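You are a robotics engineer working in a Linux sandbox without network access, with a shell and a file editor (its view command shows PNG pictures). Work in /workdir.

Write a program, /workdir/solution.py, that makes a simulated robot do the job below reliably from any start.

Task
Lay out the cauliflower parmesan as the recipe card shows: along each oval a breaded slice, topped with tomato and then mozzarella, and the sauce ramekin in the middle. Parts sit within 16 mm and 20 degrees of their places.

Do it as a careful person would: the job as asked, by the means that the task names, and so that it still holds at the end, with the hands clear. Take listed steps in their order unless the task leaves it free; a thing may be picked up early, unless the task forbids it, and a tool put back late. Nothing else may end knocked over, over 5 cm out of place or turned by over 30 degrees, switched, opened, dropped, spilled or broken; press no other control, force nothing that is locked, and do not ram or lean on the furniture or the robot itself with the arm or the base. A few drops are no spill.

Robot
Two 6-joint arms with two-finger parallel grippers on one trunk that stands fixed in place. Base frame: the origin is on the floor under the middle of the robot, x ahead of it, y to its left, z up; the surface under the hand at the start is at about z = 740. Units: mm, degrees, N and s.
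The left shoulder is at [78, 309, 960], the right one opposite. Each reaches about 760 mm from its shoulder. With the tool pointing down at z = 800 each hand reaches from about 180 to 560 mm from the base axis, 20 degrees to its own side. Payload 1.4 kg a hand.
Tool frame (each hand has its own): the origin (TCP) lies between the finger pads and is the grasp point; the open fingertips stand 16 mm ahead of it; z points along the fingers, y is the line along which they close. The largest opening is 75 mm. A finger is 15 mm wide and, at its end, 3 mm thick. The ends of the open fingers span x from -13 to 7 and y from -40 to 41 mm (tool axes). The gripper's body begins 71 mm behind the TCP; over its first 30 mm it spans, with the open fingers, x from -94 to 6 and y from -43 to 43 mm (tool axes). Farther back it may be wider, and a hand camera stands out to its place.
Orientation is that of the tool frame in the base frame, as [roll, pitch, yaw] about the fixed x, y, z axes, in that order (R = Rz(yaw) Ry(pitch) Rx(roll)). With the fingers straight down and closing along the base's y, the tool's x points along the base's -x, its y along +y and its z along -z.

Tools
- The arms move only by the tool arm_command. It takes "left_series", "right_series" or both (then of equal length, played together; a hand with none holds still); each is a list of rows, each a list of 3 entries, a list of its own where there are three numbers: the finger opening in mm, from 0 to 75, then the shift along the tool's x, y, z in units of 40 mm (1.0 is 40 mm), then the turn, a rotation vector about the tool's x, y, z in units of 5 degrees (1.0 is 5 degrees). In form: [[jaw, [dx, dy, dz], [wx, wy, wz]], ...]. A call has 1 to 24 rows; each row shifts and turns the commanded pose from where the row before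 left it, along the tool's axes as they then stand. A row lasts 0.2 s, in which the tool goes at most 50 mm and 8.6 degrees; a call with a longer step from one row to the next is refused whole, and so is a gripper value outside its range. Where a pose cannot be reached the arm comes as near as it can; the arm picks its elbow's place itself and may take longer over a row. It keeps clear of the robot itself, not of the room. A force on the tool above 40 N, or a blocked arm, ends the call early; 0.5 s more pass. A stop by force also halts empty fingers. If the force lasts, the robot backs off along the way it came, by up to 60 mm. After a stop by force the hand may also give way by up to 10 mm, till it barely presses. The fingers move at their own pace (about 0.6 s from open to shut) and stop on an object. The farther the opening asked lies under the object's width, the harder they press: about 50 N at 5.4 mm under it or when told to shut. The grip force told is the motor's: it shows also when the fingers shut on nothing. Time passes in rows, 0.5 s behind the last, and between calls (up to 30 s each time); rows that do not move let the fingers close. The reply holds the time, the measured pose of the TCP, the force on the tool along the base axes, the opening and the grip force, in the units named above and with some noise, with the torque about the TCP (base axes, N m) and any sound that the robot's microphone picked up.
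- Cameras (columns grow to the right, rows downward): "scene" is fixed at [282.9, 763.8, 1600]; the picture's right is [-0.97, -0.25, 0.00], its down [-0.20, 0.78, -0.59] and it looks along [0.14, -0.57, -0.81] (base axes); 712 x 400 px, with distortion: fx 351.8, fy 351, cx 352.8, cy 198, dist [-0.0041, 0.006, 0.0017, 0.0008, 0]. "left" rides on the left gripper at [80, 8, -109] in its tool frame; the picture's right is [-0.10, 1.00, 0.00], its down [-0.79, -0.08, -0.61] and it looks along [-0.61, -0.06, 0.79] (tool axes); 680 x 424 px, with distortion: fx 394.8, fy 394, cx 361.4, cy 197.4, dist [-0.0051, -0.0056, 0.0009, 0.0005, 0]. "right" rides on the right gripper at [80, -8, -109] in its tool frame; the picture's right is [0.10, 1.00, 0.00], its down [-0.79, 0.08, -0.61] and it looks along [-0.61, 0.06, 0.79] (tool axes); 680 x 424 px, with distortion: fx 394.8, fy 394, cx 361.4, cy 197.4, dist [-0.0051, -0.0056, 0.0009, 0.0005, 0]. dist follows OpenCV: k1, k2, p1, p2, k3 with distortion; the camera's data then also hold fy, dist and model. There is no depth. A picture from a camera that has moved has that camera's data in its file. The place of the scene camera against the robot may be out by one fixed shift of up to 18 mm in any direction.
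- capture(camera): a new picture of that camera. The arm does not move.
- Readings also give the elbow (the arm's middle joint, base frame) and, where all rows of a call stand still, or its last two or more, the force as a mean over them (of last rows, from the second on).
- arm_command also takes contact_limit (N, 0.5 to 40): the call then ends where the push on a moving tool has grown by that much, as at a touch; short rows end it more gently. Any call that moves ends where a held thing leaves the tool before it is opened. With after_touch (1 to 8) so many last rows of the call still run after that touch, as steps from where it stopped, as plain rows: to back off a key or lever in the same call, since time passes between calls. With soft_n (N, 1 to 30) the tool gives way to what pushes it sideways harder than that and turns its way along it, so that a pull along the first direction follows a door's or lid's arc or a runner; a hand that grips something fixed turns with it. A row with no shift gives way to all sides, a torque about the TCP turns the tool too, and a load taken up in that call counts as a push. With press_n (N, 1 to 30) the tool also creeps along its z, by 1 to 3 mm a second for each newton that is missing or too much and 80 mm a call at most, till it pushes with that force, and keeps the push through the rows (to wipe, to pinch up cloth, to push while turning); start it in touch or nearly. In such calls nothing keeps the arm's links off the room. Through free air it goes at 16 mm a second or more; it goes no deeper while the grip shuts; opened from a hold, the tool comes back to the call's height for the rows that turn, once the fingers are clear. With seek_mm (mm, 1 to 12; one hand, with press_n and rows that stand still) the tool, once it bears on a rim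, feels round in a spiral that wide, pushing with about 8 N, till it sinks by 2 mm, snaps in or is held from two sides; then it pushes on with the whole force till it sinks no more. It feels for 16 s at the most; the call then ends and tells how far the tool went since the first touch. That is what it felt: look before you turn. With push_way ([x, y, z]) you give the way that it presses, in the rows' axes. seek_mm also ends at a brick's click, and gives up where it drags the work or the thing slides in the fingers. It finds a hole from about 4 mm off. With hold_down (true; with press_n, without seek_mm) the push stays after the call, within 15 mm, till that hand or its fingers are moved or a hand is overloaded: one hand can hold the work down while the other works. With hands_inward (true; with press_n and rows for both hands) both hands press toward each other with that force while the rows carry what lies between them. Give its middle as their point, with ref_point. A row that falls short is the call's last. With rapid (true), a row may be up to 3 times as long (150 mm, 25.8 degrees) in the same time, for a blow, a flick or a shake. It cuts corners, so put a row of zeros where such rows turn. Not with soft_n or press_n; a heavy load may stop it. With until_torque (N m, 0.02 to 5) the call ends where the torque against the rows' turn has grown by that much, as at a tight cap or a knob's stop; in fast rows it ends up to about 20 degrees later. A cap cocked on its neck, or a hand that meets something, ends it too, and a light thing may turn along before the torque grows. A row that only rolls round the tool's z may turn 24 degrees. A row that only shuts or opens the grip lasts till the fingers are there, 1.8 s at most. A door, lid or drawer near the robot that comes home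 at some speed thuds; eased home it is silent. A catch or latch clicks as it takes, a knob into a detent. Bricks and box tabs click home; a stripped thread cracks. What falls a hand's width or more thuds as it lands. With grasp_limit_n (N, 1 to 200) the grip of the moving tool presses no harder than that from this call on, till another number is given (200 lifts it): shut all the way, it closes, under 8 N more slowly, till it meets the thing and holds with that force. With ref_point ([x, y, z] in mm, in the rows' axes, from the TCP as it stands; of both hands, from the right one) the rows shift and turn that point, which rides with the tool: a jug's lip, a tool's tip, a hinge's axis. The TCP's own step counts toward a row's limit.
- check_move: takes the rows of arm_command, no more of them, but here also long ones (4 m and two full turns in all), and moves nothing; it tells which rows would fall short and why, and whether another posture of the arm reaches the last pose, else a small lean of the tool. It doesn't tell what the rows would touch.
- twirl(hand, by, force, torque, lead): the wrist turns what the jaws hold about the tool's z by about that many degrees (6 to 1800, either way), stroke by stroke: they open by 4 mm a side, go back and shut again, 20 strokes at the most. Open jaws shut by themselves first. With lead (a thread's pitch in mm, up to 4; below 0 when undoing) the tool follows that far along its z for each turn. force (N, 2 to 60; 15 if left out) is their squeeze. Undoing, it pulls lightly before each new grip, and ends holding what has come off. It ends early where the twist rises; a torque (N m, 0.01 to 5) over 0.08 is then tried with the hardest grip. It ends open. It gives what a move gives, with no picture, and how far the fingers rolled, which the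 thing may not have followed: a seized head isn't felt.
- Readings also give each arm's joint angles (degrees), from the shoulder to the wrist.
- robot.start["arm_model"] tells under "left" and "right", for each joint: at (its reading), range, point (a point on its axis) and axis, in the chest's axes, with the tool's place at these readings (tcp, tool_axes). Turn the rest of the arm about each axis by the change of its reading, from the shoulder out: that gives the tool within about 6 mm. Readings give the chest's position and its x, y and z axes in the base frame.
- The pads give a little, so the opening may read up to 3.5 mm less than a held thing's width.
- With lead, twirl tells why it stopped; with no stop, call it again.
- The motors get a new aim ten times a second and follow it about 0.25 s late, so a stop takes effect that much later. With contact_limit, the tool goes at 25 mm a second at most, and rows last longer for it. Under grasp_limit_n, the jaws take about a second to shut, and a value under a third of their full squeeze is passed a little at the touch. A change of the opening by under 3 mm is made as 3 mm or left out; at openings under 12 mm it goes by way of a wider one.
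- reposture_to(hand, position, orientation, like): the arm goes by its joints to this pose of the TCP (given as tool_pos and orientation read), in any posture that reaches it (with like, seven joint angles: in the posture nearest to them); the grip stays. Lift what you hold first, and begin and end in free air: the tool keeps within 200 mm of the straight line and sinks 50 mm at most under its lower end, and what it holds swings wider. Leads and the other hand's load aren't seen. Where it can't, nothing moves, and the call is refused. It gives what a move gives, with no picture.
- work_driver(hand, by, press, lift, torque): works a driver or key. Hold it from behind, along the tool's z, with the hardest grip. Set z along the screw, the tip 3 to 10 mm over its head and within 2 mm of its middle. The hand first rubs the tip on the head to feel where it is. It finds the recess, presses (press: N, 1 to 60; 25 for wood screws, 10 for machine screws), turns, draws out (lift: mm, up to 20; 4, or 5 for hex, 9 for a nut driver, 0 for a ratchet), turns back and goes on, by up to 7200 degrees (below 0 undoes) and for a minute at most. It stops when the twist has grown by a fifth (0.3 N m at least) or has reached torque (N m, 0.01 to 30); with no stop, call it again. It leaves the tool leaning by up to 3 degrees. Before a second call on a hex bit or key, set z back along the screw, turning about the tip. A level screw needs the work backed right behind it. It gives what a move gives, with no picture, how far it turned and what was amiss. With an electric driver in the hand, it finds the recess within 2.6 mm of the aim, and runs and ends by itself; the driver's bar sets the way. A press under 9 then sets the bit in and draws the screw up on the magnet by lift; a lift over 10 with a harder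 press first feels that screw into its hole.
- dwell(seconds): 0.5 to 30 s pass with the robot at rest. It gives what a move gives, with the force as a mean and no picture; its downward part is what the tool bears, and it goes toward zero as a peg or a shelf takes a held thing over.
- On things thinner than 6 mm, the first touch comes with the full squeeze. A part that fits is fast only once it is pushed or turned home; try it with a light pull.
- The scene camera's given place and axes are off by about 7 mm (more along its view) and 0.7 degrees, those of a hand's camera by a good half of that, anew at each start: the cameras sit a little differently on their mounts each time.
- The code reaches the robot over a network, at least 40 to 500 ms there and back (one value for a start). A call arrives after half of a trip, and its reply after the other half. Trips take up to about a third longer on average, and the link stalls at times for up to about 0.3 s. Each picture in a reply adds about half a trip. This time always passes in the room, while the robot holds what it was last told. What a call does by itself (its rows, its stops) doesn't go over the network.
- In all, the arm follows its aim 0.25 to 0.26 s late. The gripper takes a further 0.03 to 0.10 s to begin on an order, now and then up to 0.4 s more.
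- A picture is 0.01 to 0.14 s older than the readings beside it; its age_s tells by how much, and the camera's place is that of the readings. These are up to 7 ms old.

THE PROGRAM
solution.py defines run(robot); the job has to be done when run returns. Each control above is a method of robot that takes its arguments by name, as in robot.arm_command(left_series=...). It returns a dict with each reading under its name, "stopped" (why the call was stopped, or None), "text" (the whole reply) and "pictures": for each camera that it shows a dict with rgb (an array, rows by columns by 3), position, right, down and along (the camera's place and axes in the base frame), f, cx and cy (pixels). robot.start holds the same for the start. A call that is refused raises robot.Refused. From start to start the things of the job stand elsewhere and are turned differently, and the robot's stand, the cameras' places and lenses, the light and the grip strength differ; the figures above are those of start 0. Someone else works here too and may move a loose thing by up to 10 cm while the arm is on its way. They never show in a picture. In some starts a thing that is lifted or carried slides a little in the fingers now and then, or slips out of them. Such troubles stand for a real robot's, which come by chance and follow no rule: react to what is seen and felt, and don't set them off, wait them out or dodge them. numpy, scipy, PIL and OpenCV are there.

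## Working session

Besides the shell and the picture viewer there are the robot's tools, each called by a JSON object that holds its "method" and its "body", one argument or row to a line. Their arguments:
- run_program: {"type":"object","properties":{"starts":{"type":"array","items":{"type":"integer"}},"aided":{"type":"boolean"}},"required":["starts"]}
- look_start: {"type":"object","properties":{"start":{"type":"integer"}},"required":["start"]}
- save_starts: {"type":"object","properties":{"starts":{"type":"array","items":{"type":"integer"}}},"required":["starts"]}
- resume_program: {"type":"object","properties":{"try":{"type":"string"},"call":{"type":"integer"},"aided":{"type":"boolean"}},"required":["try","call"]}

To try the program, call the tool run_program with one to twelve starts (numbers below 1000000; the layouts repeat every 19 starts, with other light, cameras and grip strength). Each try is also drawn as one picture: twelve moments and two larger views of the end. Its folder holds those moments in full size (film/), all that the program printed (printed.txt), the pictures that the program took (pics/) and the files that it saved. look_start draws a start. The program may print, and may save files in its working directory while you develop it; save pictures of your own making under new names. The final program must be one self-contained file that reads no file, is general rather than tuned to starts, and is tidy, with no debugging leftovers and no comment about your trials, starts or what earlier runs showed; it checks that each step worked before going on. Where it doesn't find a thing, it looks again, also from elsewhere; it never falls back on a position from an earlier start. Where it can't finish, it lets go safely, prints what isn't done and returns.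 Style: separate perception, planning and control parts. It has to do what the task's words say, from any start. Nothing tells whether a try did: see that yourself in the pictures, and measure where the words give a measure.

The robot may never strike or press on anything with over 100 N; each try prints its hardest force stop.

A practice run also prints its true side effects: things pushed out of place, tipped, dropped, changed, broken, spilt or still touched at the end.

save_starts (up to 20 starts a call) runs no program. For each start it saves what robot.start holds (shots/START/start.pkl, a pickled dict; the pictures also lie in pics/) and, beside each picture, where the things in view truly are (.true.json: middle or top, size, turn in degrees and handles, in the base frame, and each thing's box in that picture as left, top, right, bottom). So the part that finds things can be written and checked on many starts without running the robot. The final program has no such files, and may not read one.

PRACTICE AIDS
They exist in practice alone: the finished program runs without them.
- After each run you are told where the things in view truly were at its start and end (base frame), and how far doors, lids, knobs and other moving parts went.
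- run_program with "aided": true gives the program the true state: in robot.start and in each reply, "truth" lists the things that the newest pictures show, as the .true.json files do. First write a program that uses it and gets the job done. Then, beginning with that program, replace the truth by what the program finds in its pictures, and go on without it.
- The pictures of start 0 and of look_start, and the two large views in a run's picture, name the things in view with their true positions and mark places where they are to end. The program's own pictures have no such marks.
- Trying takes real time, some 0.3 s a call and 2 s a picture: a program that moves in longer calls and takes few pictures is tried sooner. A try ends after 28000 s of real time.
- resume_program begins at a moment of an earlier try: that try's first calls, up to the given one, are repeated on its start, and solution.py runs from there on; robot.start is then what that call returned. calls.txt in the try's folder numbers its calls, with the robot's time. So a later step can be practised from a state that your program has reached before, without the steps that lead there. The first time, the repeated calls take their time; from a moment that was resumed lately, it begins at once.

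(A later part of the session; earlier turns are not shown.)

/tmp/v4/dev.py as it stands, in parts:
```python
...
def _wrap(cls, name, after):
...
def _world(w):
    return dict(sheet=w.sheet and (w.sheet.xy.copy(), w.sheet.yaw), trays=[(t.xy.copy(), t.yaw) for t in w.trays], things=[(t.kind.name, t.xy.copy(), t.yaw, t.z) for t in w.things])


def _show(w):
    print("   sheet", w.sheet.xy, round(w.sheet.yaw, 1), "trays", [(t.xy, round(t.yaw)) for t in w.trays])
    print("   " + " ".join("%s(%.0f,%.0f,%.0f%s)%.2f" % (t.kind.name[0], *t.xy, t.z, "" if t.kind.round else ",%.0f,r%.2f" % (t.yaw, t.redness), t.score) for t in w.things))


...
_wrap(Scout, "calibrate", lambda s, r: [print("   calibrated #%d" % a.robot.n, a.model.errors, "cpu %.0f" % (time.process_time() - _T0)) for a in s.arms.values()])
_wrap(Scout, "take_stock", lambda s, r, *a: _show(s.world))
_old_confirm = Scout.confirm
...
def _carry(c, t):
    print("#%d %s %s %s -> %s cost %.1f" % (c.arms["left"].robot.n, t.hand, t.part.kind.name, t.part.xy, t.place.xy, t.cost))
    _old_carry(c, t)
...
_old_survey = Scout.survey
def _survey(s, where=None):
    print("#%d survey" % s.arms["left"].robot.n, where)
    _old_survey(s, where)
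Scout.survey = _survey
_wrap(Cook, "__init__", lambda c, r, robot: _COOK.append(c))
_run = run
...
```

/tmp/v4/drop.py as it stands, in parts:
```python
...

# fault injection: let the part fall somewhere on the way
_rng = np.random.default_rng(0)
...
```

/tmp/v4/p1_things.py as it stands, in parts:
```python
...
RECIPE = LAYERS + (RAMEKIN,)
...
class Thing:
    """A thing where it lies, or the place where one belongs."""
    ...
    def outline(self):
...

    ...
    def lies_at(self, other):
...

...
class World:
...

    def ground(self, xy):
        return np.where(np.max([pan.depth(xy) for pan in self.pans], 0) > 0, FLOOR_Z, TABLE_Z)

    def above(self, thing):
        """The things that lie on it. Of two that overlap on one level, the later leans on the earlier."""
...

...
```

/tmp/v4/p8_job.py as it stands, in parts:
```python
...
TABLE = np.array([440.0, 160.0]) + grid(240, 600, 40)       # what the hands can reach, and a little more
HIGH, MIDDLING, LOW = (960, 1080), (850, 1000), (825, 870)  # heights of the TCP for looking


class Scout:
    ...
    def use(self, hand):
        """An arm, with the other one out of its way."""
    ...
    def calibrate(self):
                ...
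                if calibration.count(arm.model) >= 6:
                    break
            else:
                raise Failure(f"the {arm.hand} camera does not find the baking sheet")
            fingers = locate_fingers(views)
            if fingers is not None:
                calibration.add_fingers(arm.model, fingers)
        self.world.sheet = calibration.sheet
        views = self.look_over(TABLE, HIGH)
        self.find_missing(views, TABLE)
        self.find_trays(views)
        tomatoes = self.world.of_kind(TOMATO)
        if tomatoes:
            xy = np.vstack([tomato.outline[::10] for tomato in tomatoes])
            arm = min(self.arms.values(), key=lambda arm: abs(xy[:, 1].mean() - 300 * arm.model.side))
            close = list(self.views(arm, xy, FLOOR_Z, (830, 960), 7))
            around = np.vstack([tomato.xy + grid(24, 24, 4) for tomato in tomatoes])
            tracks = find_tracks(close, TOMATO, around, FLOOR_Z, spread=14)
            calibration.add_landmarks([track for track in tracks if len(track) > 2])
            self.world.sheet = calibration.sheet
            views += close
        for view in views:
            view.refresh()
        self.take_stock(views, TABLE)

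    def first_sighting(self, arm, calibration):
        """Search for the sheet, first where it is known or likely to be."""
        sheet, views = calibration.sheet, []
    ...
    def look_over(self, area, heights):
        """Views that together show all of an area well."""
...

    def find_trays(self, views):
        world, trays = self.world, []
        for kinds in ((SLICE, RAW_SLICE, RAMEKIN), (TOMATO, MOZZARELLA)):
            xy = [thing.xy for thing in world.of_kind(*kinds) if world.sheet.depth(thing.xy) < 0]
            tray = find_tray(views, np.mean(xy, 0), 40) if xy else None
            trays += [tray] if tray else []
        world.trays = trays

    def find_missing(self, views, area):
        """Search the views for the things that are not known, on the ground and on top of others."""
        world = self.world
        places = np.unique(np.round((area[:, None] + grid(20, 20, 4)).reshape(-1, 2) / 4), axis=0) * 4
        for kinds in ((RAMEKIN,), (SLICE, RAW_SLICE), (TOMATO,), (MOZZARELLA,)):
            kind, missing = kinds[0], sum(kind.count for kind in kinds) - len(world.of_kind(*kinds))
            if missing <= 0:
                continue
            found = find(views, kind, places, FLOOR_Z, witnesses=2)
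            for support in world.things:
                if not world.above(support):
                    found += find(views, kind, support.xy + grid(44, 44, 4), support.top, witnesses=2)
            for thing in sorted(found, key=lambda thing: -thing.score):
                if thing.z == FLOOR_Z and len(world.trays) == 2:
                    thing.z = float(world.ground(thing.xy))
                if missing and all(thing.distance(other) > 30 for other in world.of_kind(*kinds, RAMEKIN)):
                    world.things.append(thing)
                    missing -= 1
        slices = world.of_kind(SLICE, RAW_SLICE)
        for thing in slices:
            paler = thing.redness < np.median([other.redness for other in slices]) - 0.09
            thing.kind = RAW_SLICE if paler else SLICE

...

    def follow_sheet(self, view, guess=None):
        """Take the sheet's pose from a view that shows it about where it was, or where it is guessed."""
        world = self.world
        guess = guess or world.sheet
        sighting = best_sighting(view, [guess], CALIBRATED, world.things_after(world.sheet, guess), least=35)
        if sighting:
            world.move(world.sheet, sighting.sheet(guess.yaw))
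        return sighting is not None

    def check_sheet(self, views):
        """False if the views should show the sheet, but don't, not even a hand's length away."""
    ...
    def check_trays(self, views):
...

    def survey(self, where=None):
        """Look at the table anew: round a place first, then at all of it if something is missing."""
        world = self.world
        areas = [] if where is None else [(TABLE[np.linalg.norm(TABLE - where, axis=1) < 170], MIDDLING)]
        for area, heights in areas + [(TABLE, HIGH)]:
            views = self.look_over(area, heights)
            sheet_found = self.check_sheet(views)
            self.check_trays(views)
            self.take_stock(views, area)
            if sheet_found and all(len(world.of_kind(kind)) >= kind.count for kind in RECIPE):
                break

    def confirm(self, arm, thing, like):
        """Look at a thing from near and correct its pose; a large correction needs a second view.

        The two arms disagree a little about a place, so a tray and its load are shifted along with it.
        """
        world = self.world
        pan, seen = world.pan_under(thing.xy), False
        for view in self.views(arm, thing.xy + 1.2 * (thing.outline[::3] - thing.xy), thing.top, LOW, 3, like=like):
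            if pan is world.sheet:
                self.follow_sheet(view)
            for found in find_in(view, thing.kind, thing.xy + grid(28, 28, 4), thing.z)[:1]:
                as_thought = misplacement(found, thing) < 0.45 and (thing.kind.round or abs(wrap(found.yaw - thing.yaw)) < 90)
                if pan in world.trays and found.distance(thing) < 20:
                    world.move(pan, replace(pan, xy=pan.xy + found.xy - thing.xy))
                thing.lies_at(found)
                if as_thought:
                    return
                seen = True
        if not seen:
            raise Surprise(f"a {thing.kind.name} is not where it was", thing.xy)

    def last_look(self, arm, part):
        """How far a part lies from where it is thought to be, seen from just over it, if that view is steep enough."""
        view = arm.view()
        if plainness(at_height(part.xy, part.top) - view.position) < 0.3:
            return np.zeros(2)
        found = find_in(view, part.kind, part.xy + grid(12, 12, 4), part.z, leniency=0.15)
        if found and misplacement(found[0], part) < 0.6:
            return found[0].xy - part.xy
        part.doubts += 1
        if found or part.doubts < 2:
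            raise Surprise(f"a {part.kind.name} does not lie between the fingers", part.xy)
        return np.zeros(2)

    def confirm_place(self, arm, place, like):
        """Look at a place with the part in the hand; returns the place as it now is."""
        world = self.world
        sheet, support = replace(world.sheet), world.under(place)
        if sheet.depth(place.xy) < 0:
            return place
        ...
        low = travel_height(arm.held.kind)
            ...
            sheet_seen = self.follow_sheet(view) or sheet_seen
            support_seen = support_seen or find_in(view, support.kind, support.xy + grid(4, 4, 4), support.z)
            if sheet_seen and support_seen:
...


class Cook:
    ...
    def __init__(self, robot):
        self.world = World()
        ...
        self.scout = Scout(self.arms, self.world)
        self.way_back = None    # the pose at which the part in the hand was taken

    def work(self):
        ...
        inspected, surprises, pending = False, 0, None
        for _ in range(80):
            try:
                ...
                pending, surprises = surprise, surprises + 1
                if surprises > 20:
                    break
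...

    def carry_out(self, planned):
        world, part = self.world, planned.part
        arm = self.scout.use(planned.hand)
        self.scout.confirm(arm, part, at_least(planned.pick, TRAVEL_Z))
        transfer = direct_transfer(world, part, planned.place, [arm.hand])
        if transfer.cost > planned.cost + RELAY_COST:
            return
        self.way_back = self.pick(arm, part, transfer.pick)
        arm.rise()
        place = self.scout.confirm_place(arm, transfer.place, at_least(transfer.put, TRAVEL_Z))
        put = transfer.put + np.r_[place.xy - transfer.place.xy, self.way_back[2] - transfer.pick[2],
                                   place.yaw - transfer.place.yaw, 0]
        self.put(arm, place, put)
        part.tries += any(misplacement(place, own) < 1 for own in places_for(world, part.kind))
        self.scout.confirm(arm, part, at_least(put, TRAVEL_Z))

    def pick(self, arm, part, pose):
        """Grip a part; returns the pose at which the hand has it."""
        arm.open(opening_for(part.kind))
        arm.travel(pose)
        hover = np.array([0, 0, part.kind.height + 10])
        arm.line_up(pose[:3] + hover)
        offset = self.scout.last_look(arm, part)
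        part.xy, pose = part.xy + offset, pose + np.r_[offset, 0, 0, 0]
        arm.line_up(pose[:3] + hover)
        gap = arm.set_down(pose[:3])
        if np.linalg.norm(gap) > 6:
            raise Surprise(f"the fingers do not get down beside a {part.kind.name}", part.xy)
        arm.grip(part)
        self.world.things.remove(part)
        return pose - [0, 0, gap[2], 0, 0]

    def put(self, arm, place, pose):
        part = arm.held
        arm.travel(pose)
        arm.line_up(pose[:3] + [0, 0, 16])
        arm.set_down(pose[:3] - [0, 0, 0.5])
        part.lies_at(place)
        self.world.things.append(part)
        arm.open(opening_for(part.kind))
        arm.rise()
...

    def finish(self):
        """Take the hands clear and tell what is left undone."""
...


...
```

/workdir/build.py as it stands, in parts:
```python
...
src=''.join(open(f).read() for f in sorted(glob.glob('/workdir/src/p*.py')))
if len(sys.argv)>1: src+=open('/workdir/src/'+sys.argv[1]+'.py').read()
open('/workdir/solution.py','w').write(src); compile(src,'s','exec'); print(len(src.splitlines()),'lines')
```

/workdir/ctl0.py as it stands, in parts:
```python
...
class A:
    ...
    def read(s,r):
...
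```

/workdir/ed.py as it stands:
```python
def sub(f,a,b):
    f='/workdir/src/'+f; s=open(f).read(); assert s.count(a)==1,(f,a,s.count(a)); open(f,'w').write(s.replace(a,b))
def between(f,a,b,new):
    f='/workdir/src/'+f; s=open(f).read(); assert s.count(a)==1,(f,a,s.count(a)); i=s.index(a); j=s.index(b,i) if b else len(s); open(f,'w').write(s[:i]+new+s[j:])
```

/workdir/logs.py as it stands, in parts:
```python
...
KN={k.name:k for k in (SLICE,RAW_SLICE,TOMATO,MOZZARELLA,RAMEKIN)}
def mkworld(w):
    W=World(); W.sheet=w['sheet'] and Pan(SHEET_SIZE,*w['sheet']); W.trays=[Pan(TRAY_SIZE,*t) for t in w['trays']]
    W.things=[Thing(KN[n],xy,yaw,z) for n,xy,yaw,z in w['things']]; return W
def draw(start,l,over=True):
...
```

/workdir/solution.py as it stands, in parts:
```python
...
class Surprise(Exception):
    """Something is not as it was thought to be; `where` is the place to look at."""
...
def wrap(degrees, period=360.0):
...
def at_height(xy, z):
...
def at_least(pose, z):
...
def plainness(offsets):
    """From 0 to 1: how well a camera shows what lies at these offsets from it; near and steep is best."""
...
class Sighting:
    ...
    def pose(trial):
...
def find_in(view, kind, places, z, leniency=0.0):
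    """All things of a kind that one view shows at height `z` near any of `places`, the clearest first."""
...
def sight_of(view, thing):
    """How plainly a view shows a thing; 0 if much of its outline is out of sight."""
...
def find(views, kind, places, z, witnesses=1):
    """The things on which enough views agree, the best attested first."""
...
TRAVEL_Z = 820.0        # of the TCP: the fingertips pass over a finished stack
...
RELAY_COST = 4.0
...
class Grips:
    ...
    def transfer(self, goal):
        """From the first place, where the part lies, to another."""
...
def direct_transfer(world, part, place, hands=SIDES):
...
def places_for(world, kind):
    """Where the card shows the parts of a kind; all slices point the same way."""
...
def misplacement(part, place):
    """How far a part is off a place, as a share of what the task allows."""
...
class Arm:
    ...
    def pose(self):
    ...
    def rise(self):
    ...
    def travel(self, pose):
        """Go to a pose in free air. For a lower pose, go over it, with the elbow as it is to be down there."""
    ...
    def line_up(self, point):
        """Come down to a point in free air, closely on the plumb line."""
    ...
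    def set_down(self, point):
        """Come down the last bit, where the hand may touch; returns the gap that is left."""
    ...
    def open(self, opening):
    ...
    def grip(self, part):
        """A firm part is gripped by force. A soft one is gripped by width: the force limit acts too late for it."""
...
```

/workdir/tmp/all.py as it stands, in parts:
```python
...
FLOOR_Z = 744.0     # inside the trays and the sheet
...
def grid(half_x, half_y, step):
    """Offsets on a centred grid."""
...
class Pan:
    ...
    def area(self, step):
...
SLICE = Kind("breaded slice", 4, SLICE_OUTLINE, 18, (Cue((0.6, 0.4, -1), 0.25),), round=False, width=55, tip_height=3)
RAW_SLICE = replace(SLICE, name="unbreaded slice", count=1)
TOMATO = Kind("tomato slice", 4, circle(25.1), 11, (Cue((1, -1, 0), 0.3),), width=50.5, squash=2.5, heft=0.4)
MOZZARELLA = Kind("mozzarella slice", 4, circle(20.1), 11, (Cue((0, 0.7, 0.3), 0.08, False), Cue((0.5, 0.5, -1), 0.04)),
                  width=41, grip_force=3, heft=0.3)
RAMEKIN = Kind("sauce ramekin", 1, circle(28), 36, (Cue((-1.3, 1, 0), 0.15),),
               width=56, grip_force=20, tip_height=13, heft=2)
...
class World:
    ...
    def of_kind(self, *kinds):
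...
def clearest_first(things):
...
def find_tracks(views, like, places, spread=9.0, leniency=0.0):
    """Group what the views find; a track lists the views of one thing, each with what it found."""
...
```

```bash
cd /workdir && cat > e51.py <<'EOF'
from ed import *
f='p8_job.py'
sub(f,'''        views = self.look_over(TABLE, HIGH)
        self.find_missing(views, TABLE)
''','''        views = self.look_over(TABLE, HIGH)
        self.find_missing(views, TABLE, find_lying, FAINT)
''')
sub(f,'find_tracks(close, TOMATO, around, FLOOR_Z, spread=14)','find_tracks(close, tomatoes[0], around, spread=14)')
sub(f,'''# heights of the TCP for looking
''','''# heights of the TCP for looking
FAINT, FAIR, CLEAR = 0.3, 0.5, 0.72                         # scores of things
''')
between(f,'    def find_missing(','    def follow_sheet','''    def find_missing(self, views, area, search, least):
        """Search the views for the things that are not known; returns those that are too faint to be sure of."""
        world, faint = self.world, []
        places = np.unique(np.round((area[:, None] + grid(20, 20, 4)).reshape(-1, 2) / 4), axis=0) * 4
        for kinds in ((RAMEKIN,), (SLICE, RAW_SLICE), (TOMATO,), (MOZZARELLA,)):
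            for thing in search(world, views, kinds[0], places) if world.lacks(*kinds) else []:
                if world.lacks(*kinds) and not any(thing.meets(other) for other in world.of_kind(*kinds, RAMEKIN)):
                    (world.things if thing.score > least else faint).append(thing)
        slices = world.of_kind(SLICE, RAW_SLICE)
        for thing in slices:
            paler = thing.redness < np.median([other.redness for other in slices]) - 0.09
            thing.kind = RAW_SLICE if paler else SLICE
        return [thing for thing in clearest_first(faint) if thing.score > FAINT]

    def take_stock(self, views, area):
        """Check the known things that the views show; returns faint things that may be missing ones.

        The missing ones are sought first, as they may cover others.
        """
        world = self.world
        for checked in (False, True):
            faint = self.find_missing(views, area, find_lying, FAIR) + self.find_missing(views, area, find_fallen, CLEAR)
            if checked or not self.drop_unseen(views):
                return [thing for thing in faint if world.lacks(thing.kind)]

    def drop_unseen(self, views):
        ...

''')
EOF
echo
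```

```text
(no output)
```

```bash
cd /workdir && cat > e51.py <<'EOF'
from ed import *
f='p8_job.py'
sub('p1_things.py','''    def ground(self, xy):''','''    def lacks(self, *kinds):
        return len(self.of_kind(*kinds)) < sum(kind.count for kind in kinds)

    def has_room_for(self, thing):
        """False if its middle lies within a known thing, or over the ramekin, whose sauce looks like a tomato."""
        return not any(other.kind is RAMEKIN or min(thing.top, other.top) - max(thing.z, other.z) > 5
                       for other in self.things if other.gap(thing.xy) < -3)

    def ground(self, xy):''')
sub(f,'''        self.find_missing(views, TABLE)
        self.find_trays(views)
''','''        self.find_missing(views, TABLE, find_lying, FAINT)
        self.find_trays(views)
''')
between(f,'''            arm = min(self.arms.values(), key=lambda arm: abs(xy[:, 1]''','''            calibration.add_landmarks''','''            close = self.look_round(xy, 7)
            around = np.vstack([tomato.xy + grid(24, 24, 4) for tomato in tomatoes])
            tracks = find_tracks(close, tomatoes[0], around, spread=14)
''')
sub(f,'''        self.take_stock(views, TABLE)
''','''        self.take_stock(views, TABLE)
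        if self.world.lacks(RAW_SLICE, *RECIPE):
            self.survey()
''')
sub(f,'''# heights of the TCP for looking
''','''# heights of the TCP for looking
FAINT, FAIR, CLEAR = 0.25, 0.5, 0.72                        # scores of things
''')
sub(f,'''    def find_trays(self, views):''','''    def look_round(self, xy, count):
        """Near views of some points from several sides."""
        arm = self.arms["left" if xy[:, 1].mean() > 0 else "right"]
        return list(self.views(arm, xy, FLOOR_Z, (830, 960), count))

    def find_trays(self, views):''')
between(f,'    def find_missing(','    def follow_sheet','''    def find_missing(self, views, area, search, least):
        """Search the views for things that are not known; returns those that are too faint to be sure of."""
        world, faint = self.world, []
        places = np.unique(np.round((area[:, None] + grid(20, 20, 4)).reshape(-1, 2) / 4), axis=0) * 4
        for kinds in ((RAMEKIN,), (SLICE, RAW_SLICE), (TOMATO,), (MOZZARELLA,)):
            for thing in search(world, views, kinds[0], places) if world.lacks(*kinds) else []:
                if world.lacks(*kinds) and world.has_room_for(thing):
                    (world.things if thing.score > least else faint).append(thing)
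        world.tell_slices_apart()
        return faint

    def take_stock(self, views, area):
        """Check the known things that the views show; returns faint things that may be missing ones."""
        world = self.world

        def search():
            return self.find_missing(views, area, find_lying, FAIR) + self.find_missing(views, area, find_fallen, CLEAR)

        faint = search()    # first, as a thing that has fallen may cover others
        count = len(world.things)
        for thing in sorted(world.things[::-1], key=lambda thing: -thing.z):
            if not world.above(thing) and sum(sight_of(view, thing) > 0.3 for view in views) > 1:
                found = find(views, thing, thing.xy + grid(16, 16, 4))
                if found:
                    thing.lies_at(found[0])
                else:
                    world.things.remove(thing)
        return search() if len(world.things) < count else faint

''')
sub('p1_things.py','''    def has_room_for(''','''    def tell_slices_apart(self):
        """The unbreaded slice is the palest."""
        slices = sorted(self.of_kind(SLICE, RAW_SLICE), key=attrgetter("redness"))
        for thing in slices:
            stands_out = len(slices) > SLICE.count or thing.redness < slices[len(slices) // 2].redness - 0.09
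            thing.kind = RAW_SLICE if thing is slices[0] and stands_out else SLICE

    def has_room_for(''')
between(f,'    def survey(','    def confirm(','''    def survey(self, where=None):
        """Look round a place. While something is missing, look at all the table, then closely at faint things."""
        world, faint = self.world, []
        areas = [] if where is None else [(TABLE[np.linalg.norm(TABLE - where, axis=1) < 170], MIDDLING)]
        for area, heights in areas + [(TABLE, HIGH)]:
            views = self.look_over(area, heights)
            sheet_found = self.check_sheet(views)
            self.check_trays(views)
            faint += self.take_stock(views, area)
            if sheet_found and not world.lacks(*RECIPE):
                return
        faint = [thing for thing in clearest_first(faint) if world.lacks(thing.kind) and world.has_room_for(thing)][:3]
        if faint:
            views = [view for thing in faint for view in self.look_round(thing.outline[::3], 4)]
            self.find_missing(views, np.array([thing.xy for thing in faint]), find_fallen, FAIR)

''')
sub(f,'''            for found in find_in(view, thing.kind, thing.xy + grid(28, 28, 4), thing.z)[:1]:
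                as_thought = misplacement(found, thing) < 0.45 and (thing.kind.round or abs(wrap(found.yaw - thing.yaw)) < 90)
''','''            for found in find_in(view, thing, thing.xy + grid(28, 28, 4))[:1]:
                as_thought = misplacement(found, thing) < 0.45 and abs(wrap(found.yaw - thing.yaw)) < 90
''')
sub(f,'''        if not seen:
            raise''','''        if not seen:
            world.things.remove(thing)
            raise''')
between(f,'    def last_look(','    def confirm_place','''    def last_look(self, arm, part):
        """How far a part lies from where it is thought to be, seen from just over it.

        The fingers may hide it from there, so at a second try it is enough that nothing speaks against it.
        """
        view = arm.view()
        if plainness(at_height(part.xy, part.top) - view.position) < 0.3:
            return np.zeros(2)
        found = find_in(view, part, part.xy + grid(12, 12, 4), leniency=0.15)
        if found and misplacement(found[0], part) < 0.6:
            return found[0].xy - part.xy
        if found or sum(part.gap(pose[:2]) < 0 for pose in self.world.grips_tried) < 2:
            raise Surprise(f"a {part.kind.name} does not lie between the fingers", part.xy)
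        return np.zeros(2)

''')
sub(f,'find_in(view, support.kind, support.xy + grid(4, 4, 4), support.z)','find_in(view, support, support.xy + grid(4, 4, 4))')
sub(f,'''        self.way_back = None    # the pose at which the part in the hand was taken
''','''        self.transfer = None    # the latest
''')
sub(f,'if surprises > 20:','if surprises > 30:')
sub(f,'for _ in range(80):','for _ in range(100):')
between(f,'    def carry_out(','    def finish','''    def carry_out(self, planned):
        world, part = self.world, planned.part
        arm = self.scout.use(planned.hand)
        self.scout.confirm(arm, part, at_least(planned.pick, TRAVEL_Z))
        self.transfer = transfer = direct_transfer(world, part, planned.place, [arm.hand])
        if transfer.cost > planned.cost + RELAY_COST:
            return
        self.pick(arm, transfer)
        arm.rise()
        place = self.scout.confirm_place(arm, transfer.place, at_least(transfer.put, TRAVEL_Z))
        put = transfer.put + np.r_[place.xy - transfer.place.xy, 0, place.yaw - transfer.place.yaw, 0]
        self.put(arm, place, put)
        part.tries += any(misplacement(place, own) < 1 for own in places_for(world, part.kind))
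        self.scout.confirm(arm, part, at_least(put, TRAVEL_Z))

    def pick(self, arm, transfer):
        """Grip a part, and correct the transfer by where the hand has it. If this fails, the part is sought anew."""
        part, hover = transfer.part, np.array([0, 0, transfer.part.kind.height + 10])
        self.world.things.remove(part)
        self.world.grips_tried.append(transfer.pick.copy())
        arm.open(transfer.opening)
        arm.travel(transfer.pick)
        arm.line_up(transfer.pick[:3] + hover)
        offset = self.scout.last_look(arm, part)
        part.xy = part.xy + offset
        transfer.pick[:2] += offset
        arm.line_up(transfer.pick[:3] + hover)
        gap = arm.set_down(transfer.pick[:3])
        if np.linalg.norm(gap) > 6:
            raise Surprise(f"the fingers do not get down beside a {part.kind.name}", part.xy)
        transfer.pick[2] -= gap[2]
        transfer.put[2] -= gap[2]
        arm.grip(part)

    def put(self, arm, place, pose):
        part = arm.held
        arm.travel(pose)
        arm.line_up(pose[:3] + [0, 0, 16])
        arm.set_down(pose[:3] - [0, 0, 0.5])
        part.lies_at(place)
        self.world.things.append(part)
        arm.open(self.transfer.opening)
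        arm.rise()

    def let_go(self):
        """Empty the hands and lift them; a part that is still held goes back where it was taken."""
        for arm in self.arms.values():
            if arm.held:
                self.put(arm, arm.held, self.transfer.pick)
            elif self.transfer and self.transfer.hand == arm.hand:
                arm.open(self.transfer.opening)
            arm.rise()

''')
EOF
python e51.py
python - <<'EOF'
import re
s=open('/workdir/src/dev.py').read()
s=s.replace('things=[(t.kind.name, t.xy.copy(), t.yaw, t.z) for t in w.things]','things=[(t.kind.name, t.xy.copy(), t.yaw, t.z, t.slope) for t in w.things]')
s=s.replace('''"" if t.kind.round else ",%.0f,r%.2f" % (t.yaw, t.redness), t.score)''','''("" if t.kind.round else ",%.0f,r%.2f" % (t.yaw, t.redness)) + (",s%.2f,%.2f" % tuple(t.slope) if np.any(t.slope) else ""), t.score)''')
s=s.replace('''_wrap(Scout, "take_stock", lambda s, r, *a: _show(s.world))''','''_wrap(Scout, "take_stock", lambda s, r, *a: (_show(s.world), r and print("   faint", [(t.kind.name[0], t.xy.round(), round(t.z), round(t.score, 2)) for t in clearest_first(r)[:4]])))''')
s=s.replace('''    _old_survey(s, where)
''','''    _old_survey(s, where)
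    print("   things", len(s.world.things), s.world.things[-1].xy, s.world.things[-1].z, s.world.things[-1].slope, s.world.things[-1].score)
''')
s=s.replace('''t.part.xy, t.place.xy, t.cost))''','''t.part.xy, t.place.xy, t.cost), t.pick, t.opening)''')
open('/workdir/src/dev.py','w').write(s)
d=open('/workdir/src/drop.py').read()
open('/workdir/src/inject.py','w').write(d[d.index('# fault injection'):])
import os; os.remove('/workdir/src/drop.py')
b=open('/workdir/build.py').read().replace("if len(sys.argv)>1: src+=open('/workdir/src/'+sys.argv[1]+'.py').read()","for a in sys.argv[1:]: src+='\\n'+open('/workdir/src/'+a+'.py').read()")
open('/workdir/build.py','w').write(b)
l=open('/workdir/logs.py').read().replace("Thing(KN[n],xy,yaw,z) for n,xy,yaw,z in w['things']","Thing(KN[t[0]],*t[1:]) for t in w['things']")
open('/workdir/logs.py','w').write(l)
EOF
python build.py dev inject; python -m pyflakes solution.py 2>&1 | head
```

```text
2050 lines
python3.13: No module named pyflakes
```

{"method": "run_program", "body": {
  "starts": [44,45,47,48],
  "aided": true
}}

```text
start 44: the program ran to its end; ended at 2086 s after 785 calls; force stops 0; side effects: none; picture: runs/021_start44/film.png
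truly, at the start (base frame, mm): lined baking sheet middle [489.0, 193.0, 747.0], turned -165.0 degrees; breaded cauliflower slice middle [395.0, 592.0, 753.0], turned -86.0 degrees; tomato slice middle [393.0, -100.0, 749.0], turned -94.0 degrees; vegan mozzarella slice middle [398.0, -27.0, 749.0], turned -94.0 degrees; breaded cauliflower slice middle [396.0, 474.0, 753.0], turned 87.0 degrees; tomato slice middle [498.0, -34.0, 749.0], turned -44.0 degrees; vegan mozzarella slice middle [388.0, -173.0, 749.0], turned -94.0 degrees; breaded cauliflower slice middle [495.0, 593.0, 753.0], turned 94.0 degrees; tomato slice middle [488.0, -180.0, 749.0], turned 6.0 degrees; vegan mozzarella slice middle [493.0, -107.0, 749.0], turned -94.0 degrees; breaded cauliflower slice middle [496.0, 475.0, 753.0], turned -93.0 degrees; tomato slice middle [593.0, -114.0, 749.0], turned 56.0 degrees; vegan mozzarella slice middle [588.0, -187.0, 749.0], turned -94.0 degrees; sauce ramekin middle [601.0, 475.0, 762.0], turned -90.0 degrees; topping tray middle [493.0, -107.0, 747.0], turned -94.0 degrees; cauliflower tray middle [500.0, 534.0, 747.0], turned -90.0 degrees
truly, at the end (base frame, mm): lined baking sheet middle [489.0, 193.0, 747.0], turned -165.0 degrees; breaded cauliflower slice middle [565.0, 262.0, 753.0], turned 13.0 degrees; tomato slice middle [563.0, 262.0, 767.0], turned -51.0 degrees; vegan mozzarella slice middle [556.0, 262.0, 778.0], turned 99.0 degrees; breaded cauliflower slice middle [394.0, 217.0, 753.0], turned 11.0 degrees; tomato slice middle [593.0, 167.0, 767.0], turned -1.0 degrees; vegan mozzarella slice middle [396.0, 218.0, 778.0], turned -51.0 degrees; breaded cauliflower slice middle [589.0, 166.0, 753.0], turned 13.0 degrees; tomato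 slice middle [418.0, 126.0, 767.0], turned 10.0 degrees; vegan mozzarella slice middle [590.0, 165.0, 778.0], turned -70.0 degrees; breaded cauliflower slice middle [422.0, 121.0, 753.0], turned 14.0 degrees; tomato slice middle [389.0, 216.0, 767.0], turned 98.0 degrees; vegan mozzarella slice middle [419.0, 126.0, 778.0], turned -70.0 degrees; sauce ramekin middle [486.0, 192.0, 762.0], turned -129.0 degrees; cauliflower tray middle [500.0, 534.0, 747.0], turned -90.0 degrees
DROP breaded slice 182
Looking again: a breaded slice slipped out.
DROP breaded slice 308
Looking again: a breaded slice slipped out.
DROP tomato slice 579
Looking again: a tomato slice slipped out.
DROP mozzarella slice 636
Looking again: a mozzarella slice slipped out.
All parts are in place.
calls 785 time 2086.0 cpu 170

start 45: the program ran to its end; ended at 1767 s after 770 calls; force stops 0; side effects: none; picture: runs/021_start45/film.png
truly, at the start (base frame, mm): lined baking sheet middle [500.0, 233.0, 747.0], turned -1.0 degrees; breaded cauliflower slice middle [380.0, 647.0, 753.0], turned -84.0 degrees; tomato slice middle [389.0, -91.0, 749.0], turned -88.0 degrees; vegan mozzarella slice middle [386.0, -18.0, 749.0], turned -88.0 degrees; breaded cauliflower slice middle [385.0, 529.0, 753.0], turned 89.0 degrees; tomato slice middle [486.0, -14.0, 749.0], turned -38.0 degrees; vegan mozzarella slice middle [392.0, -164.0, 749.0], turned -88.0 degrees; breaded cauliflower slice middle [480.0, 651.0, 753.0], turned 96.0 degrees; tomato slice middle [492.0, -160.0, 749.0], turned 12.0 degrees; vegan mozzarella slice middle [489.0, -87.0, 749.0], turned -88.0 degrees; breaded cauliflower slice middle [485.0, 533.0, 753.0], turned -91.0 degrees; tomato slice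 middle [589.0, -83.0, 749.0], turned 62.0 degrees; vegan mozzarella slice middle [591.0, -156.0, 749.0], turned -88.0 degrees; sauce ramekin middle [590.0, 536.0, 762.0], turned -88.0 degrees; topping tray middle [489.0, -87.0, 747.0], turned -88.0 degrees; cauliflower tray middle [487.0, 592.0, 747.0], turned -88.0 degrees
truly, at the end (base frame, mm): lined baking sheet middle [500.0, 233.0, 747.0], turned -1.0 degrees; breaded cauliflower slice middle [413.0, 281.0, 753.0], turned 1.0 degrees; tomato slice middle [412.0, 278.0, 767.0], turned -17.0 degrees; vegan mozzarella slice middle [414.0, 283.0, 778.0], turned -47.0 degrees; breaded cauliflower slice middle [414.0, 184.0, 753.0], turned -1.0 degrees; tomato slice middle [588.0, 281.0, 767.0], turned 13.0 degrees; vegan mozzarella slice middle [587.0, 184.0, 778.0], turned -38.0 degrees; breaded cauliflower slice middle [587.0, 280.0, 753.0], turned -4.0 degrees; tomato slice middle [414.0, 187.0, 767.0], turned 12.0 degrees; vegan mozzarella slice middle [590.0, 284.0, 778.0], turned -48.0 degrees; breaded cauliflower slice middle [586.0, 180.0, 753.0], turned -3.0 degrees; tomato slice middle [585.0, 182.0, 767.0], turned 119.0 degrees; vegan mozzarella slice middle [413.0, 186.0, 778.0], turned 23.0 degrees; sauce ramekin middle [502.0, 233.0, 762.0], turned -128.0 degrees; cauliflower tray middle [487.0, 592.0, 747.0], turned -88.0 degrees; unbreaded cauliflower slice middle [585.0, 648.0, 752.0], turned -80.0 degrees
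Looking again: a breaded slice slipped out.
DROP breaded slice 210
Looking again: a breaded slice slipped out.
DROP breaded slice 239
Looking again: a breaded slice slipped out.
DROP breaded slice 307
Looking again: a breaded slice slipped out.
DROP breaded slice 332
Looking again: a breaded slice slipped out.
Looking again: a breaded slice slipped out.
Looking again: a tomato slice does not lie between the fingers.
DROP tomato slice 494
Looking again: a tomato slice slipped out.
DROP tomato slice 526
Looking again: a tomato slice slipped out.
All parts are in place.
calls 770 time 1767.1 cpu 62

start 47: the program ran to its end; ended at 3144 s after 1114 calls; force stops 0; side effects: none; picture: runs/021_start47/film.png
truly, at the start (base frame, mm): lined baking sheet middle [453.0, 140.0, 747.0], turned -7.0 degrees; breaded cauliflower slice middle [346.0, 533.0, 753.0], turned -92.0 degrees; tomato slice middle [337.0, -153.0, 749.0], turned -89.0 degrees; vegan mozzarella slice middle [336.0, -80.0, 749.0], turned -89.0 degrees; breaded cauliflower slice middle [333.0, 416.0, 753.0], turned 81.0 degrees; tomato slice middle [436.0, -78.0, 749.0], turned -39.0 degrees; vegan mozzarella slice middle [338.0, -226.0, 749.0], turned -89.0 degrees; breaded cauliflower slice middle [445.0, 522.0, 753.0], turned 88.0 degrees; tomato slice middle [438.0, -224.0, 749.0], turned 11.0 degrees; vegan mozzarella slice middle [437.0, -151.0, 749.0], turned -89.0 degrees; breaded cauliflower slice middle [432.0, 405.0, 753.0], turned -99.0 degrees; tomato slice middle [537.0, -149.0, 749.0], turned 61.0 degrees; vegan mozzarella slice middle [538.0, -222.0, 749.0], turned -89.0 degrees; sauce ramekin middle [536.0, 392.0, 762.0], turned -96.0 degrees; cauliflower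 tray middle [443.0, 463.0, 747.0], turned -96.0 degrees; topping tray middle [437.0, -151.0, 747.0], turned -89.0 degrees
truly, at the end (base frame, mm): lined baking sheet middle [453.0, 140.0, 747.0], turned -7.0 degrees; breaded cauliflower slice middle [545.0, 178.0, 753.0], turned -9.0 degrees; tomato slice middle [537.0, 81.0, 767.0], turned -80.0 degrees; vegan mozzarella slice middle [374.0, 198.0, 778.0], turned -48.0 degrees; breaded cauliflower slice middle [359.0, 101.0, 753.0], turned -10.0 degrees; tomato slice middle [540.0, 183.0, 767.0], turned -31.0 degrees; vegan mozzarella slice middle [362.0, 103.0, 778.0], turned -77.0 degrees; breaded cauliflower slice middle [534.0, 80.0, 753.0], turned -5.0 degrees; tomato slice middle [369.0, 200.0, 767.0], turned 111.0 degrees; vegan mozzarella slice middle [547.0, 179.0, 778.0], turned -58.0 degrees; breaded cauliflower slice middle [370.0, 202.0, 753.0], turned -6.0 degrees; tomato slice middle [363.0, 105.0, 767.0], turned 111.0 degrees; vegan mozzarella slice middle [533.0, 78.0, 778.0], turned -87.0 degrees; sauce ramekin middle [456.0, 139.0, 762.0], turned -119.0 degrees; cauliflower tray middle [443.0, 463.0, 747.0], turned -96.0 degrees; topping tray middle [437.0, -151.0, 747.0], turned -89.0 degrees
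DROP breaded slice 158
Looking again: a breaded slice slipped out.
DROP breaded slice 264
Looking again: a breaded slice slipped out.
Looking again: a breaded slice slipped out.
DROP tomato slice 570
Looking again: a tomato slice slipped out.
DROP tomato slice 645
Looking again: a tomato slice slipped out.
DROP tomato slice 748
Looking again: a tomato slice slipped out.
DROP tomato slice 828
Looking again: a tomato slice slipped out.
All parts are in place.
calls 1114 time 3143.5 cpu 263

start 48: the program ran to its end; ended at 2289 s after 839 calls; force stops 0; side effects: none; picture: runs/021_start48/film.png
truly, at the start (base frame, mm): lined baking sheet middle [338.0, 144.0, 747.0], turned -96.0 degrees; breaded cauliflower slice middle [274.0, 521.0, 753.0], turned -89.0 degrees; tomato slice middle [247.0, -191.0, 749.0], turned -94.0 degrees; vegan mozzarella slice middle [252.0, -118.0, 749.0], turned -94.0 degrees; breaded cauliflower slice middle [269.0, 404.0, 753.0], turned 84.0 degrees; tomato slice middle [352.0, -124.0, 749.0], turned -44.0 degrees; vegan mozzarella slice middle [243.0, -264.0, 749.0], turned -94.0 degrees; breaded cauliflower slice middle [374.0, 517.0, 753.0], turned 91.0 degrees; tomato slice middle [343.0, -270.0, 749.0], turned 6.0 degrees; vegan mozzarella slice middle [347.0, -197.0, 749.0], turned -94.0 degrees; breaded cauliflower slice middle [369.0, 399.0, 753.0], turned -96.0 degrees; tomato slice middle [447.0, -203.0, 749.0], turned 56.0 degrees; vegan mozzarella slice middle [443.0, -276.0, 749.0], turned -94.0 degrees; sauce ramekin middle [474.0, 393.0, 762.0], turned -93.0 degrees; cauliflower tray middle [377.0, 458.0, 747.0], turned -93.0 degrees; unbreaded cauliflower slice middle [478.0, 505.0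, 752.0], turned -85.0 degrees
truly, at the end (base frame, mm): lined baking sheet middle [338.0, 144.0, 747.0], turned -96.0 degrees; breaded cauliflower slice middle [295.0, 240.0, 753.0], turned -96.0 degrees; tomato slice middle [283.0, 62.0, 767.0], turned -160.0 degrees; vegan mozzarella slice middle [295.0, 234.0, 778.0], turned -131.0 degrees; breaded cauliflower slice middle [279.0, 64.0, 753.0], turned -96.0 degrees; tomato slice middle [397.0, 229.0, 767.0], turned -1.0 degrees; vegan mozzarella slice middle [280.0, 62.0, 778.0], turned -160.0 degrees; breaded cauliflower slice middle [379.0, 52.0, 753.0], turned -96.0 degrees; tomato slice middle [295.0, 239.0, 767.0], turned 95.0 degrees; vegan mozzarella slice middle [399.0, 226.0, 778.0], turned -49.0 degrees; breaded cauliflower slice middle [396.0, 227.0, 753.0], turned -97.0 degrees; tomato slice middle [381.0, 54.0, 767.0], turned 100.0 degrees; vegan mozzarella slice middle [380.0, 53.0, 778.0], turned -91.0 degrees; sauce ramekin middle [337.0, 145.0, 762.0], turned -123.0 degrees; cauliflower tray middle [377.0, 458.0, 747.0], turned -93.0 degrees; topping tray middle [348.0, -197.0, 747.0], turned -94.0 degrees
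DROP breaded slice 163
Looking again: a breaded slice slipped out.
DROP breaded slice 279
Looking again: a breaded slice slipped out.
DROP breaded slice 378
Looking again: a breaded slice slipped out.
Looking again: a breaded slice is not where it was.
DROP tomato slice 523
Looking again: a tomato slice slipped out.
DROP tomato slice 607
Looking again: a tomato slice slipped out.
All parts are in place.
calls 839 time 2288.5 cpu 145
```

```bash
cd /workdir && python ev.py 021 && grep -E "^#|DROP|Looking|things|faint" runs/021_start47/trace.txt | cut -c1-190
```

```text
021_start44 b 5.1 yaw 4 t 6.1 v 103.2 s 3.2 | picks 18 views 193 maxF 7 sounds 
021_start45 b 3.5 yaw 3 t 6.6 v 2.8 s 2.0 | picks 23 views 177 maxF 10 sounds 
021_start47 b 2.4 yaw 3 t 7.6 v 3.3 s 3.2 | picks 22 views 308 maxF 10 sounds 
021_start48 b 4.1 yaw 1 t 3.9 v 3.7 s 1.4 | picks 19 views 217 maxF 8 sounds 
#124 left breaded slice [343. 406.] -> [358.5  91. ] cost 0.1 [342.8 404.6 763.5  80.5   5. ] 74.0
#147 left breaded slice [458.7 508.7] -> [546.6 163.4] cost 0.2 [458.6 506.4 763.9  88.1  10. ] 74.0
DROP breaded slice 158
Looking again: a breaded slice slipped out.
#162 survey [475.9 174.6]
   faint [('b', array([469., 262.]), 746, np.float64(0.55)), ('b', array([469., 262.]), 746, np.float64(0.55)), ('b', array([468., 262.]), 748, np.float64(0.49))]
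   faint [('b', array([468., 262.]), 747, np.float64(0.41)), ('b', array([468., 262.]), 749, np.float64(0.4)), ('b', array([467., 261.]), 753, np.float64(0.39)), ('b', array([466., 262.]), 7
   things 14 [468.8 261.8] 746.6508366931115 [-0.  -0.2] 0.5904948866267423
#254 left breaded slice [442.2 391. ] -> [373.9 189.8] cost 1.0 [ 442.1  390.6  763.4 -100.6   -5. ] 74.0
DROP breaded slice 264
Looking again: a breaded slice slipped out.
#268 survey [380.6 280.5]
   faint [('b', array([383., 330.]), 749, np.float64(0.71)), ('b', array([384., 330.]), 749, np.float64(0.71)), ('b', array([382., 331.]), 749, np.float64(0.67))]
   faint [('b', array([384., 330.]), 751, np.float64(0.55)), ('b', array([383., 330.]), 752, np.float64(0.53)), ('b', array([383., 330.]), 752, np.float64(0.51)), ('b', array([382., 330.]), 
   things 14 [383.2 330.5] 750.412154012838 [0.1 0.3] 0.7430366334751664
#361 left breaded slice [383.2 330.5] -> [547.5 163.4] cost 4.9 [381.1 331.5 763.9 -25.1  10. ] 74.0
Looking again: a breaded slice slipped out.
#372 survey [381.7 330.8]
   faint [('b', array([385., 329.]), 750, np.float64(0.64)), ('b', array([385., 329.]), 749, np.float64(0.64)), ('b', array([385., 329.]), 749, np.float64(0.64))]
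   faint [('b', array([384., 330.]), 751, np.float64(0.59)), ('b', array([384., 330.]), 751, np.float64(0.58)), ('b', array([384., 330.]), 752, np.float64(0.57)), ('b', array([610., -89.]), 
   things 14 [383.2 329.6] 749.9260496812947 [0.  0.3] 0.6972736364131659
#464 left breaded slice [383.2 329.6] -> [373.9 189.2] cost 6.0 [382.7 329.7 763.  -21.5   0. ] 74.0
#482 left breaded slice [469.5 263.2] -> [531.9  63.6] cost 9.3 [449.3 276.7 763.9 -33.7  10. ] 52.9
#507 left breaded slice [358.7 523.2] -> [525.  160.1] cost 4.6 [358.7 521.8 763.5  87.5   5. ] 74.0
#530 left breaded slice [526.4 162.4] -> [547.7 162.9] cost 0.3 [ 526.9  164.6  763.9 -102.1   10. ] 74.0
#552 right tomato slice [ 427.8 -236.2] -> [358.6  89. ] cost 0.1 [ 426.9 -237.2  762.    50.     5. ] 69.5
DROP tomato slice 570
Looking again: a tomato slice slipped out.
#574 survey [310.1  93.1]
   things 14 [338.9  19.7] 748.7445608849894 [0.1 0.3] 0.8467087849967495
#595 right tomato slice [ 529.  -164.1] -> [359.2  91.6] cost 0.0 [ 527.6 -164.1  762.     0.     5. ] 69.5
#626 left tomato slice [431.1 -89.6] -> [546.5 165.3] cost 0.3 [429.5 -86.8 762.6 300.   15. ] 69.5
DROP tomato slice 645
Looking again: a tomato slice slipped out.
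#649 survey [488.5 177. ]
   things 14 [428.9 -68. ] 749.0882818610593 [-0.   0.2] 0.9168130342345984
#713 left breaded slice [555.  160.9] -> [547.  162.5] cost 0.1 [552.7 161.3 763.9 -10.6  10. ] 74.0
#732 left tomato slice [428.9 -68. ] -> [548.  162.6] cost 0.4 [429.  -65.6 766.4 266.6  10. ] 69.5
DROP tomato slice 748
Looking again: a tomato slice slipped out.
#752 survey [503.4 163.5]
   things 14 [433.9 -56.4] 750.2415329406018 [-0.   0.2] 0.932237659777953
#815 left tomato slice [ 328.5 -162. ] -> [533.2  64.8] cost 0.3 [ 326.9 -159.2  762.6  300.    15. ] 69.5
DROP tomato slice 828
Looking again: a tomato slice slipped out.
#832 survey [476.3  71.2]
   things 14 [367.9 -98.6] 749.5274084525397 [-0.2  0. ] 0.9275774123103314
#905 left tomato slice [367.9 -98.6] -> [532.9  63.8] cost 0.3 [364.7 -98.2 767.8  -6.8  15. ] 69.5
#930 left tomato slice [433.5 -56.3] -> [547.8 164.3] cost 1.7 [431.4 -55.2 763.8 331.8  10. ] 69.5
#959 left tomato slice [339.1  20.9] -> [373.  189.9] cost 2.6 [339.7  25.8 766.9 262.5  25. ] 69.5
#981 left mozzarella slice [325.1 -88. ] -> [373.6 189.3] cost 0.0 [324.4 -86.8 762.  300.    5. ] 60.0
#1002 right mozzarella slice [ 326.6 -234. ] -> [359.3  90.5] cost 0.0 [ 325.5 -234.9  762.    40.     5. ] 60.0
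#1027 right mozzarella slice [ 527.6 -238.5] -> [533.3  64.7] cost 1.6 [ 523.2 -242.2  762.6   40.    30. ] 60.0
#1047 left mozzarella slice [ 428.7 -163.9] -> [548.3 163.8] cost 1.6 [ 425.6 -160.1  762.7  310.    25. ] 60.0
#1071 left sauce ramekin [545.  376.6] -> [453.5 125.7] cost 0.0 [543.6 376.3 773.5  10.    5. ] 75.0
#1095 survey [453.6 126.7]
   things 14 [457.  126.7] 744.0 (0, 0) 0.7693772840755382
```

```bash
cd /workdir && for s in 44 48 45; do echo == $s; grep -E -A1 "survey|Looking|things|faint" runs/021_start$s/trace.txt | grep -E "^#|Looking|things|faint" | cut -c1-170; done
```

```text
== 44
Looking again: a breaded slice slipped out.
#187 survey [338.  133.4]
   faint [('b', array([331., 141.]), 754, 0.43), ('b', array([330., 140.]), 754, 0.43), ('b', array([330., 140.]), 754, 0.43), ('b', array([350., 290.]), 743, np.float64(
   faint [('b', array([331., 142.]), 748, np.float64(0.57)), ('b', array([331., 142.]), 747, np.float64(0.56)), ('b', array([685., -89.]), 752, np.float64(0.36)), ('b', a
   things 14 [331.8 141.1] 747.3569802935658 [0.1 0.1] 0.717693295531565
#292 right breaded slice [331.8 141.1] -> [422.4 114.1] cost 6.2 [333.5 158.1 766.5  84.3  25. ] 74.0
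Looking again: a breaded slice slipped out.
#311 survey [387.7  28.9]
   faint [('b', array([342., 111.]), 749, np.float64(0.64)), ('b', array([342., 111.]), 749, np.float64(0.64))]
   faint [('b', array([342., 110.]), 749, np.float64(0.54)), ('b', array([342., 111.]), 749, np.float64(0.54))]
   things 14 [341.5 111.2] 749.851083080028 [0.1 0.1] 0.6745677535006783
#412 left breaded slice [341.5 111.2] -> [421.4 113.8] cost 4.7 [349.5 130.2 771.   67.3   5. ] 74.0
Looking again: a tomato slice slipped out.
#583 survey [406.  139.1]
   things 14 [470.  70.] 752.4512700381621 [ 0.1 -0.3] 0.8575917718980627
#603 left tomato slice [470.  70.] -> [398.1 211.2] cost 2.7 [468.7  70.6 764.3 335.7   5. ] 69.5
Looking again: a mozzarella slice slipped out.
#639 survey [408.4 267.4]
   things 14 [412.2 269.3] 744.0 (0, 0) 0.8203048935645779
#651 left mozzarella slice [412.2 269.3] -> [569.  252.4] cost 2.7 [410.6 267.6 762.4 405.8  10. ] 60.0
#764 survey [495.6 183.4]
   things 14 [492. 183.] 744.0 (0, 0) 0.8179277980615648
== 48
Looking again: a breaded slice slipped out.
#166 survey [300. 135.]
   faint [('b', array([295., 319.]), 754, 0.4), ('b', array([202., 106.]), 740, 0.23), ('b', array([203., 113.]), 740, 0.23)]
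   faint [('b', array([291., 342.]), 755, np.float64(0.6)), ('b', array([290., 342.]), 756, np.float64(0.57)), ('b', array([282., 349.]), 744, 0.3), ('b', array([200.,  8
   things 14 [290.5 340.8] 756.2072826710839 [0.1 0.4] 0.63791802901041
#268 left breaded slice [383.5 510.9] -> [302.5 231.1] cost 0.3 [383.5 509.5 763.5  90.6   5. ] 74.0
Looking again: a breaded slice slipped out.
#282 survey [286.8 151.3]
   things 14 [353.3 390.1] 744.0 (0, 0) 0.8692588281964526
#348 left breaded slice [288.9 340.3] -> [308.8 229.8] cost 10.7 [300.3 357.4 784.   56.1   5. ] 61.9
Looking again: a breaded slice slipped out.
#381 survey [306.7 140.6]
   things 14 [309.6 211.4] 744.0 (0, 0) 0.8649693094526022
#399 left breaded slice [309.6 211.4] -> [302.7 231.2] cost 0.7 [309.1 211.5 763.  352.1   0. ] 74.0
Looking again: a breaded slice is not where it was.
#448 survey [353.2 388.1]
   things 14 [416.6 411.5] 744.0 (0, 0) 0.8611223344648717
#460 left breaded slice [416.6 411.5] -> [379.7  45. ] cost 4.5 [421.2 433.4 763.4  78.2  -5. ] 74.0
Looking again: a tomato slice slipped out.
#527 survey [291.4 -27.9]
   things 14 [ 342.9 -210.5] 755.0 (0, 0) 0.887253493484201
#594 right tomato slice [ 342.9 -210.5] -> [280.1  57.1] cost 0.0 [ 341.5 -210.9  773.    18.     5. ] 69.5
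Looking again: a tomato slice slipped out.
#611 survey [355.8  18. ]
   things 14 [354.7 -58.4] 740.0 (0, 0) 0.8944665272720187
#631 left tomato slice [354.7 -58.4] -> [302.8 230.1] cost 0.1 [354.6 -57.  758.  272.4   5. ] 69.5
#820 survey [342.1 138.1]
   things 14 [341.4 137.8] 744.0 (0, 0) 0.8815904608247407
== 45
Looking again: a breaded slice slipped out.
#138 survey [362.3 535.5]
   things 14 [366.1 540.2] 744.0 (0, 0) 0.9420506923245451
#150 left breaded slice [455.2 658.5] -> [575.3 293.5] cost 0.4 [455.7 655.3 764.1  98.3  15. ] 74.0
Looking again: a breaded slice slipped out.
#214 survey [414.7 645.4]
   things 14 [384.2 640.5] 744.0 (0, 0) 0.9503297299159468
#226 left breaded slice [384.2 640.5] -> [417.2 643.3] cost 4.6 [382.8 640.5 763.5 359.9   5. ] 74.0
Looking again: a breaded slice slipped out.
#242 survey [415.9 646. ]
   things 14 [390.6 645. ] 744.0 (0, 0) 0.946119239646034
#255 left breaded slice [462.2 542.2] -> [464.6 556.9] cost 4.6 [462.2 540.8 763.5  90.1   5. ] 74.0
Looking again: a breaded slice slipped out.
#310 survey [396.5 643.4]
   things 14 [393.9 642.7] 744.0 (0, 0) 0.9377120965727801
#323 left breaded slice [393.9 642.7] -> [403.9 294.4] cost 0.9 [395.  641.9 763.5 142.9   5. ] 74.0
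Looking again: a breaded slice slipped out.
#336 survey [369.1 369. ]
   things 14 [373.4 401. ] 740.0 (0, 0) 0.6986917893030155
#348 left breaded slice [373.4 401. ] -> [397.8 290.7] cost 0.3 [371.  398.9 760.1  42.5  15. ] 74.0
Looking again: a breaded slice slipped out.
#360 survey [373.3 402. ]
   things 14 [381.2 402.9] 740.0 (0, 0) 0.6641686684784374
#372 left breaded slice [381.2 402.9] -> [398.5 293.1] cost 2.1 [379.7 401.1 759.9  50.6  10. ] 74.0
Looking again: a tomato slice does not lie between the fingers.
#425 survey [388.5 -84.6]
   things 14 [408.5 -95.7] 744.0 (0, 0) 0.9125303839550528
#449 left tomato slice [408.5 -95.7] -> [404.1 296. ] cost 0.3 [408.5 -92.5 762.6 270.   15. ] 69.5
Looking again: a tomato slice slipped out.
#497 survey [429.1 144.1]
   things 14 [439.9 141.2] 752.0372710912927 [ 0.  -0.2] 0.9033928688654965
#515 left tomato slice [439.9 141.2] -> [575.5 192.3] cost 2.1 [437.4 143.2 766.2 321.9  15. ] 69.5
Looking again: a tomato slice slipped out.
#533 survey [574.2 193. ]
   things 14 [515.3 160.5] 744.0 (0, 0) 0.8427704697305941
#552 left tomato slice [515.3 160.5] -> [575.6 194.6] cost 1.1 [514.8 157.3 762.6  80.3  15. ] 69.5
#756 survey [487.4 245.1]
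   things 14 [489.6 244.4] 744.0 (0, 0) 0.858499034391377
```

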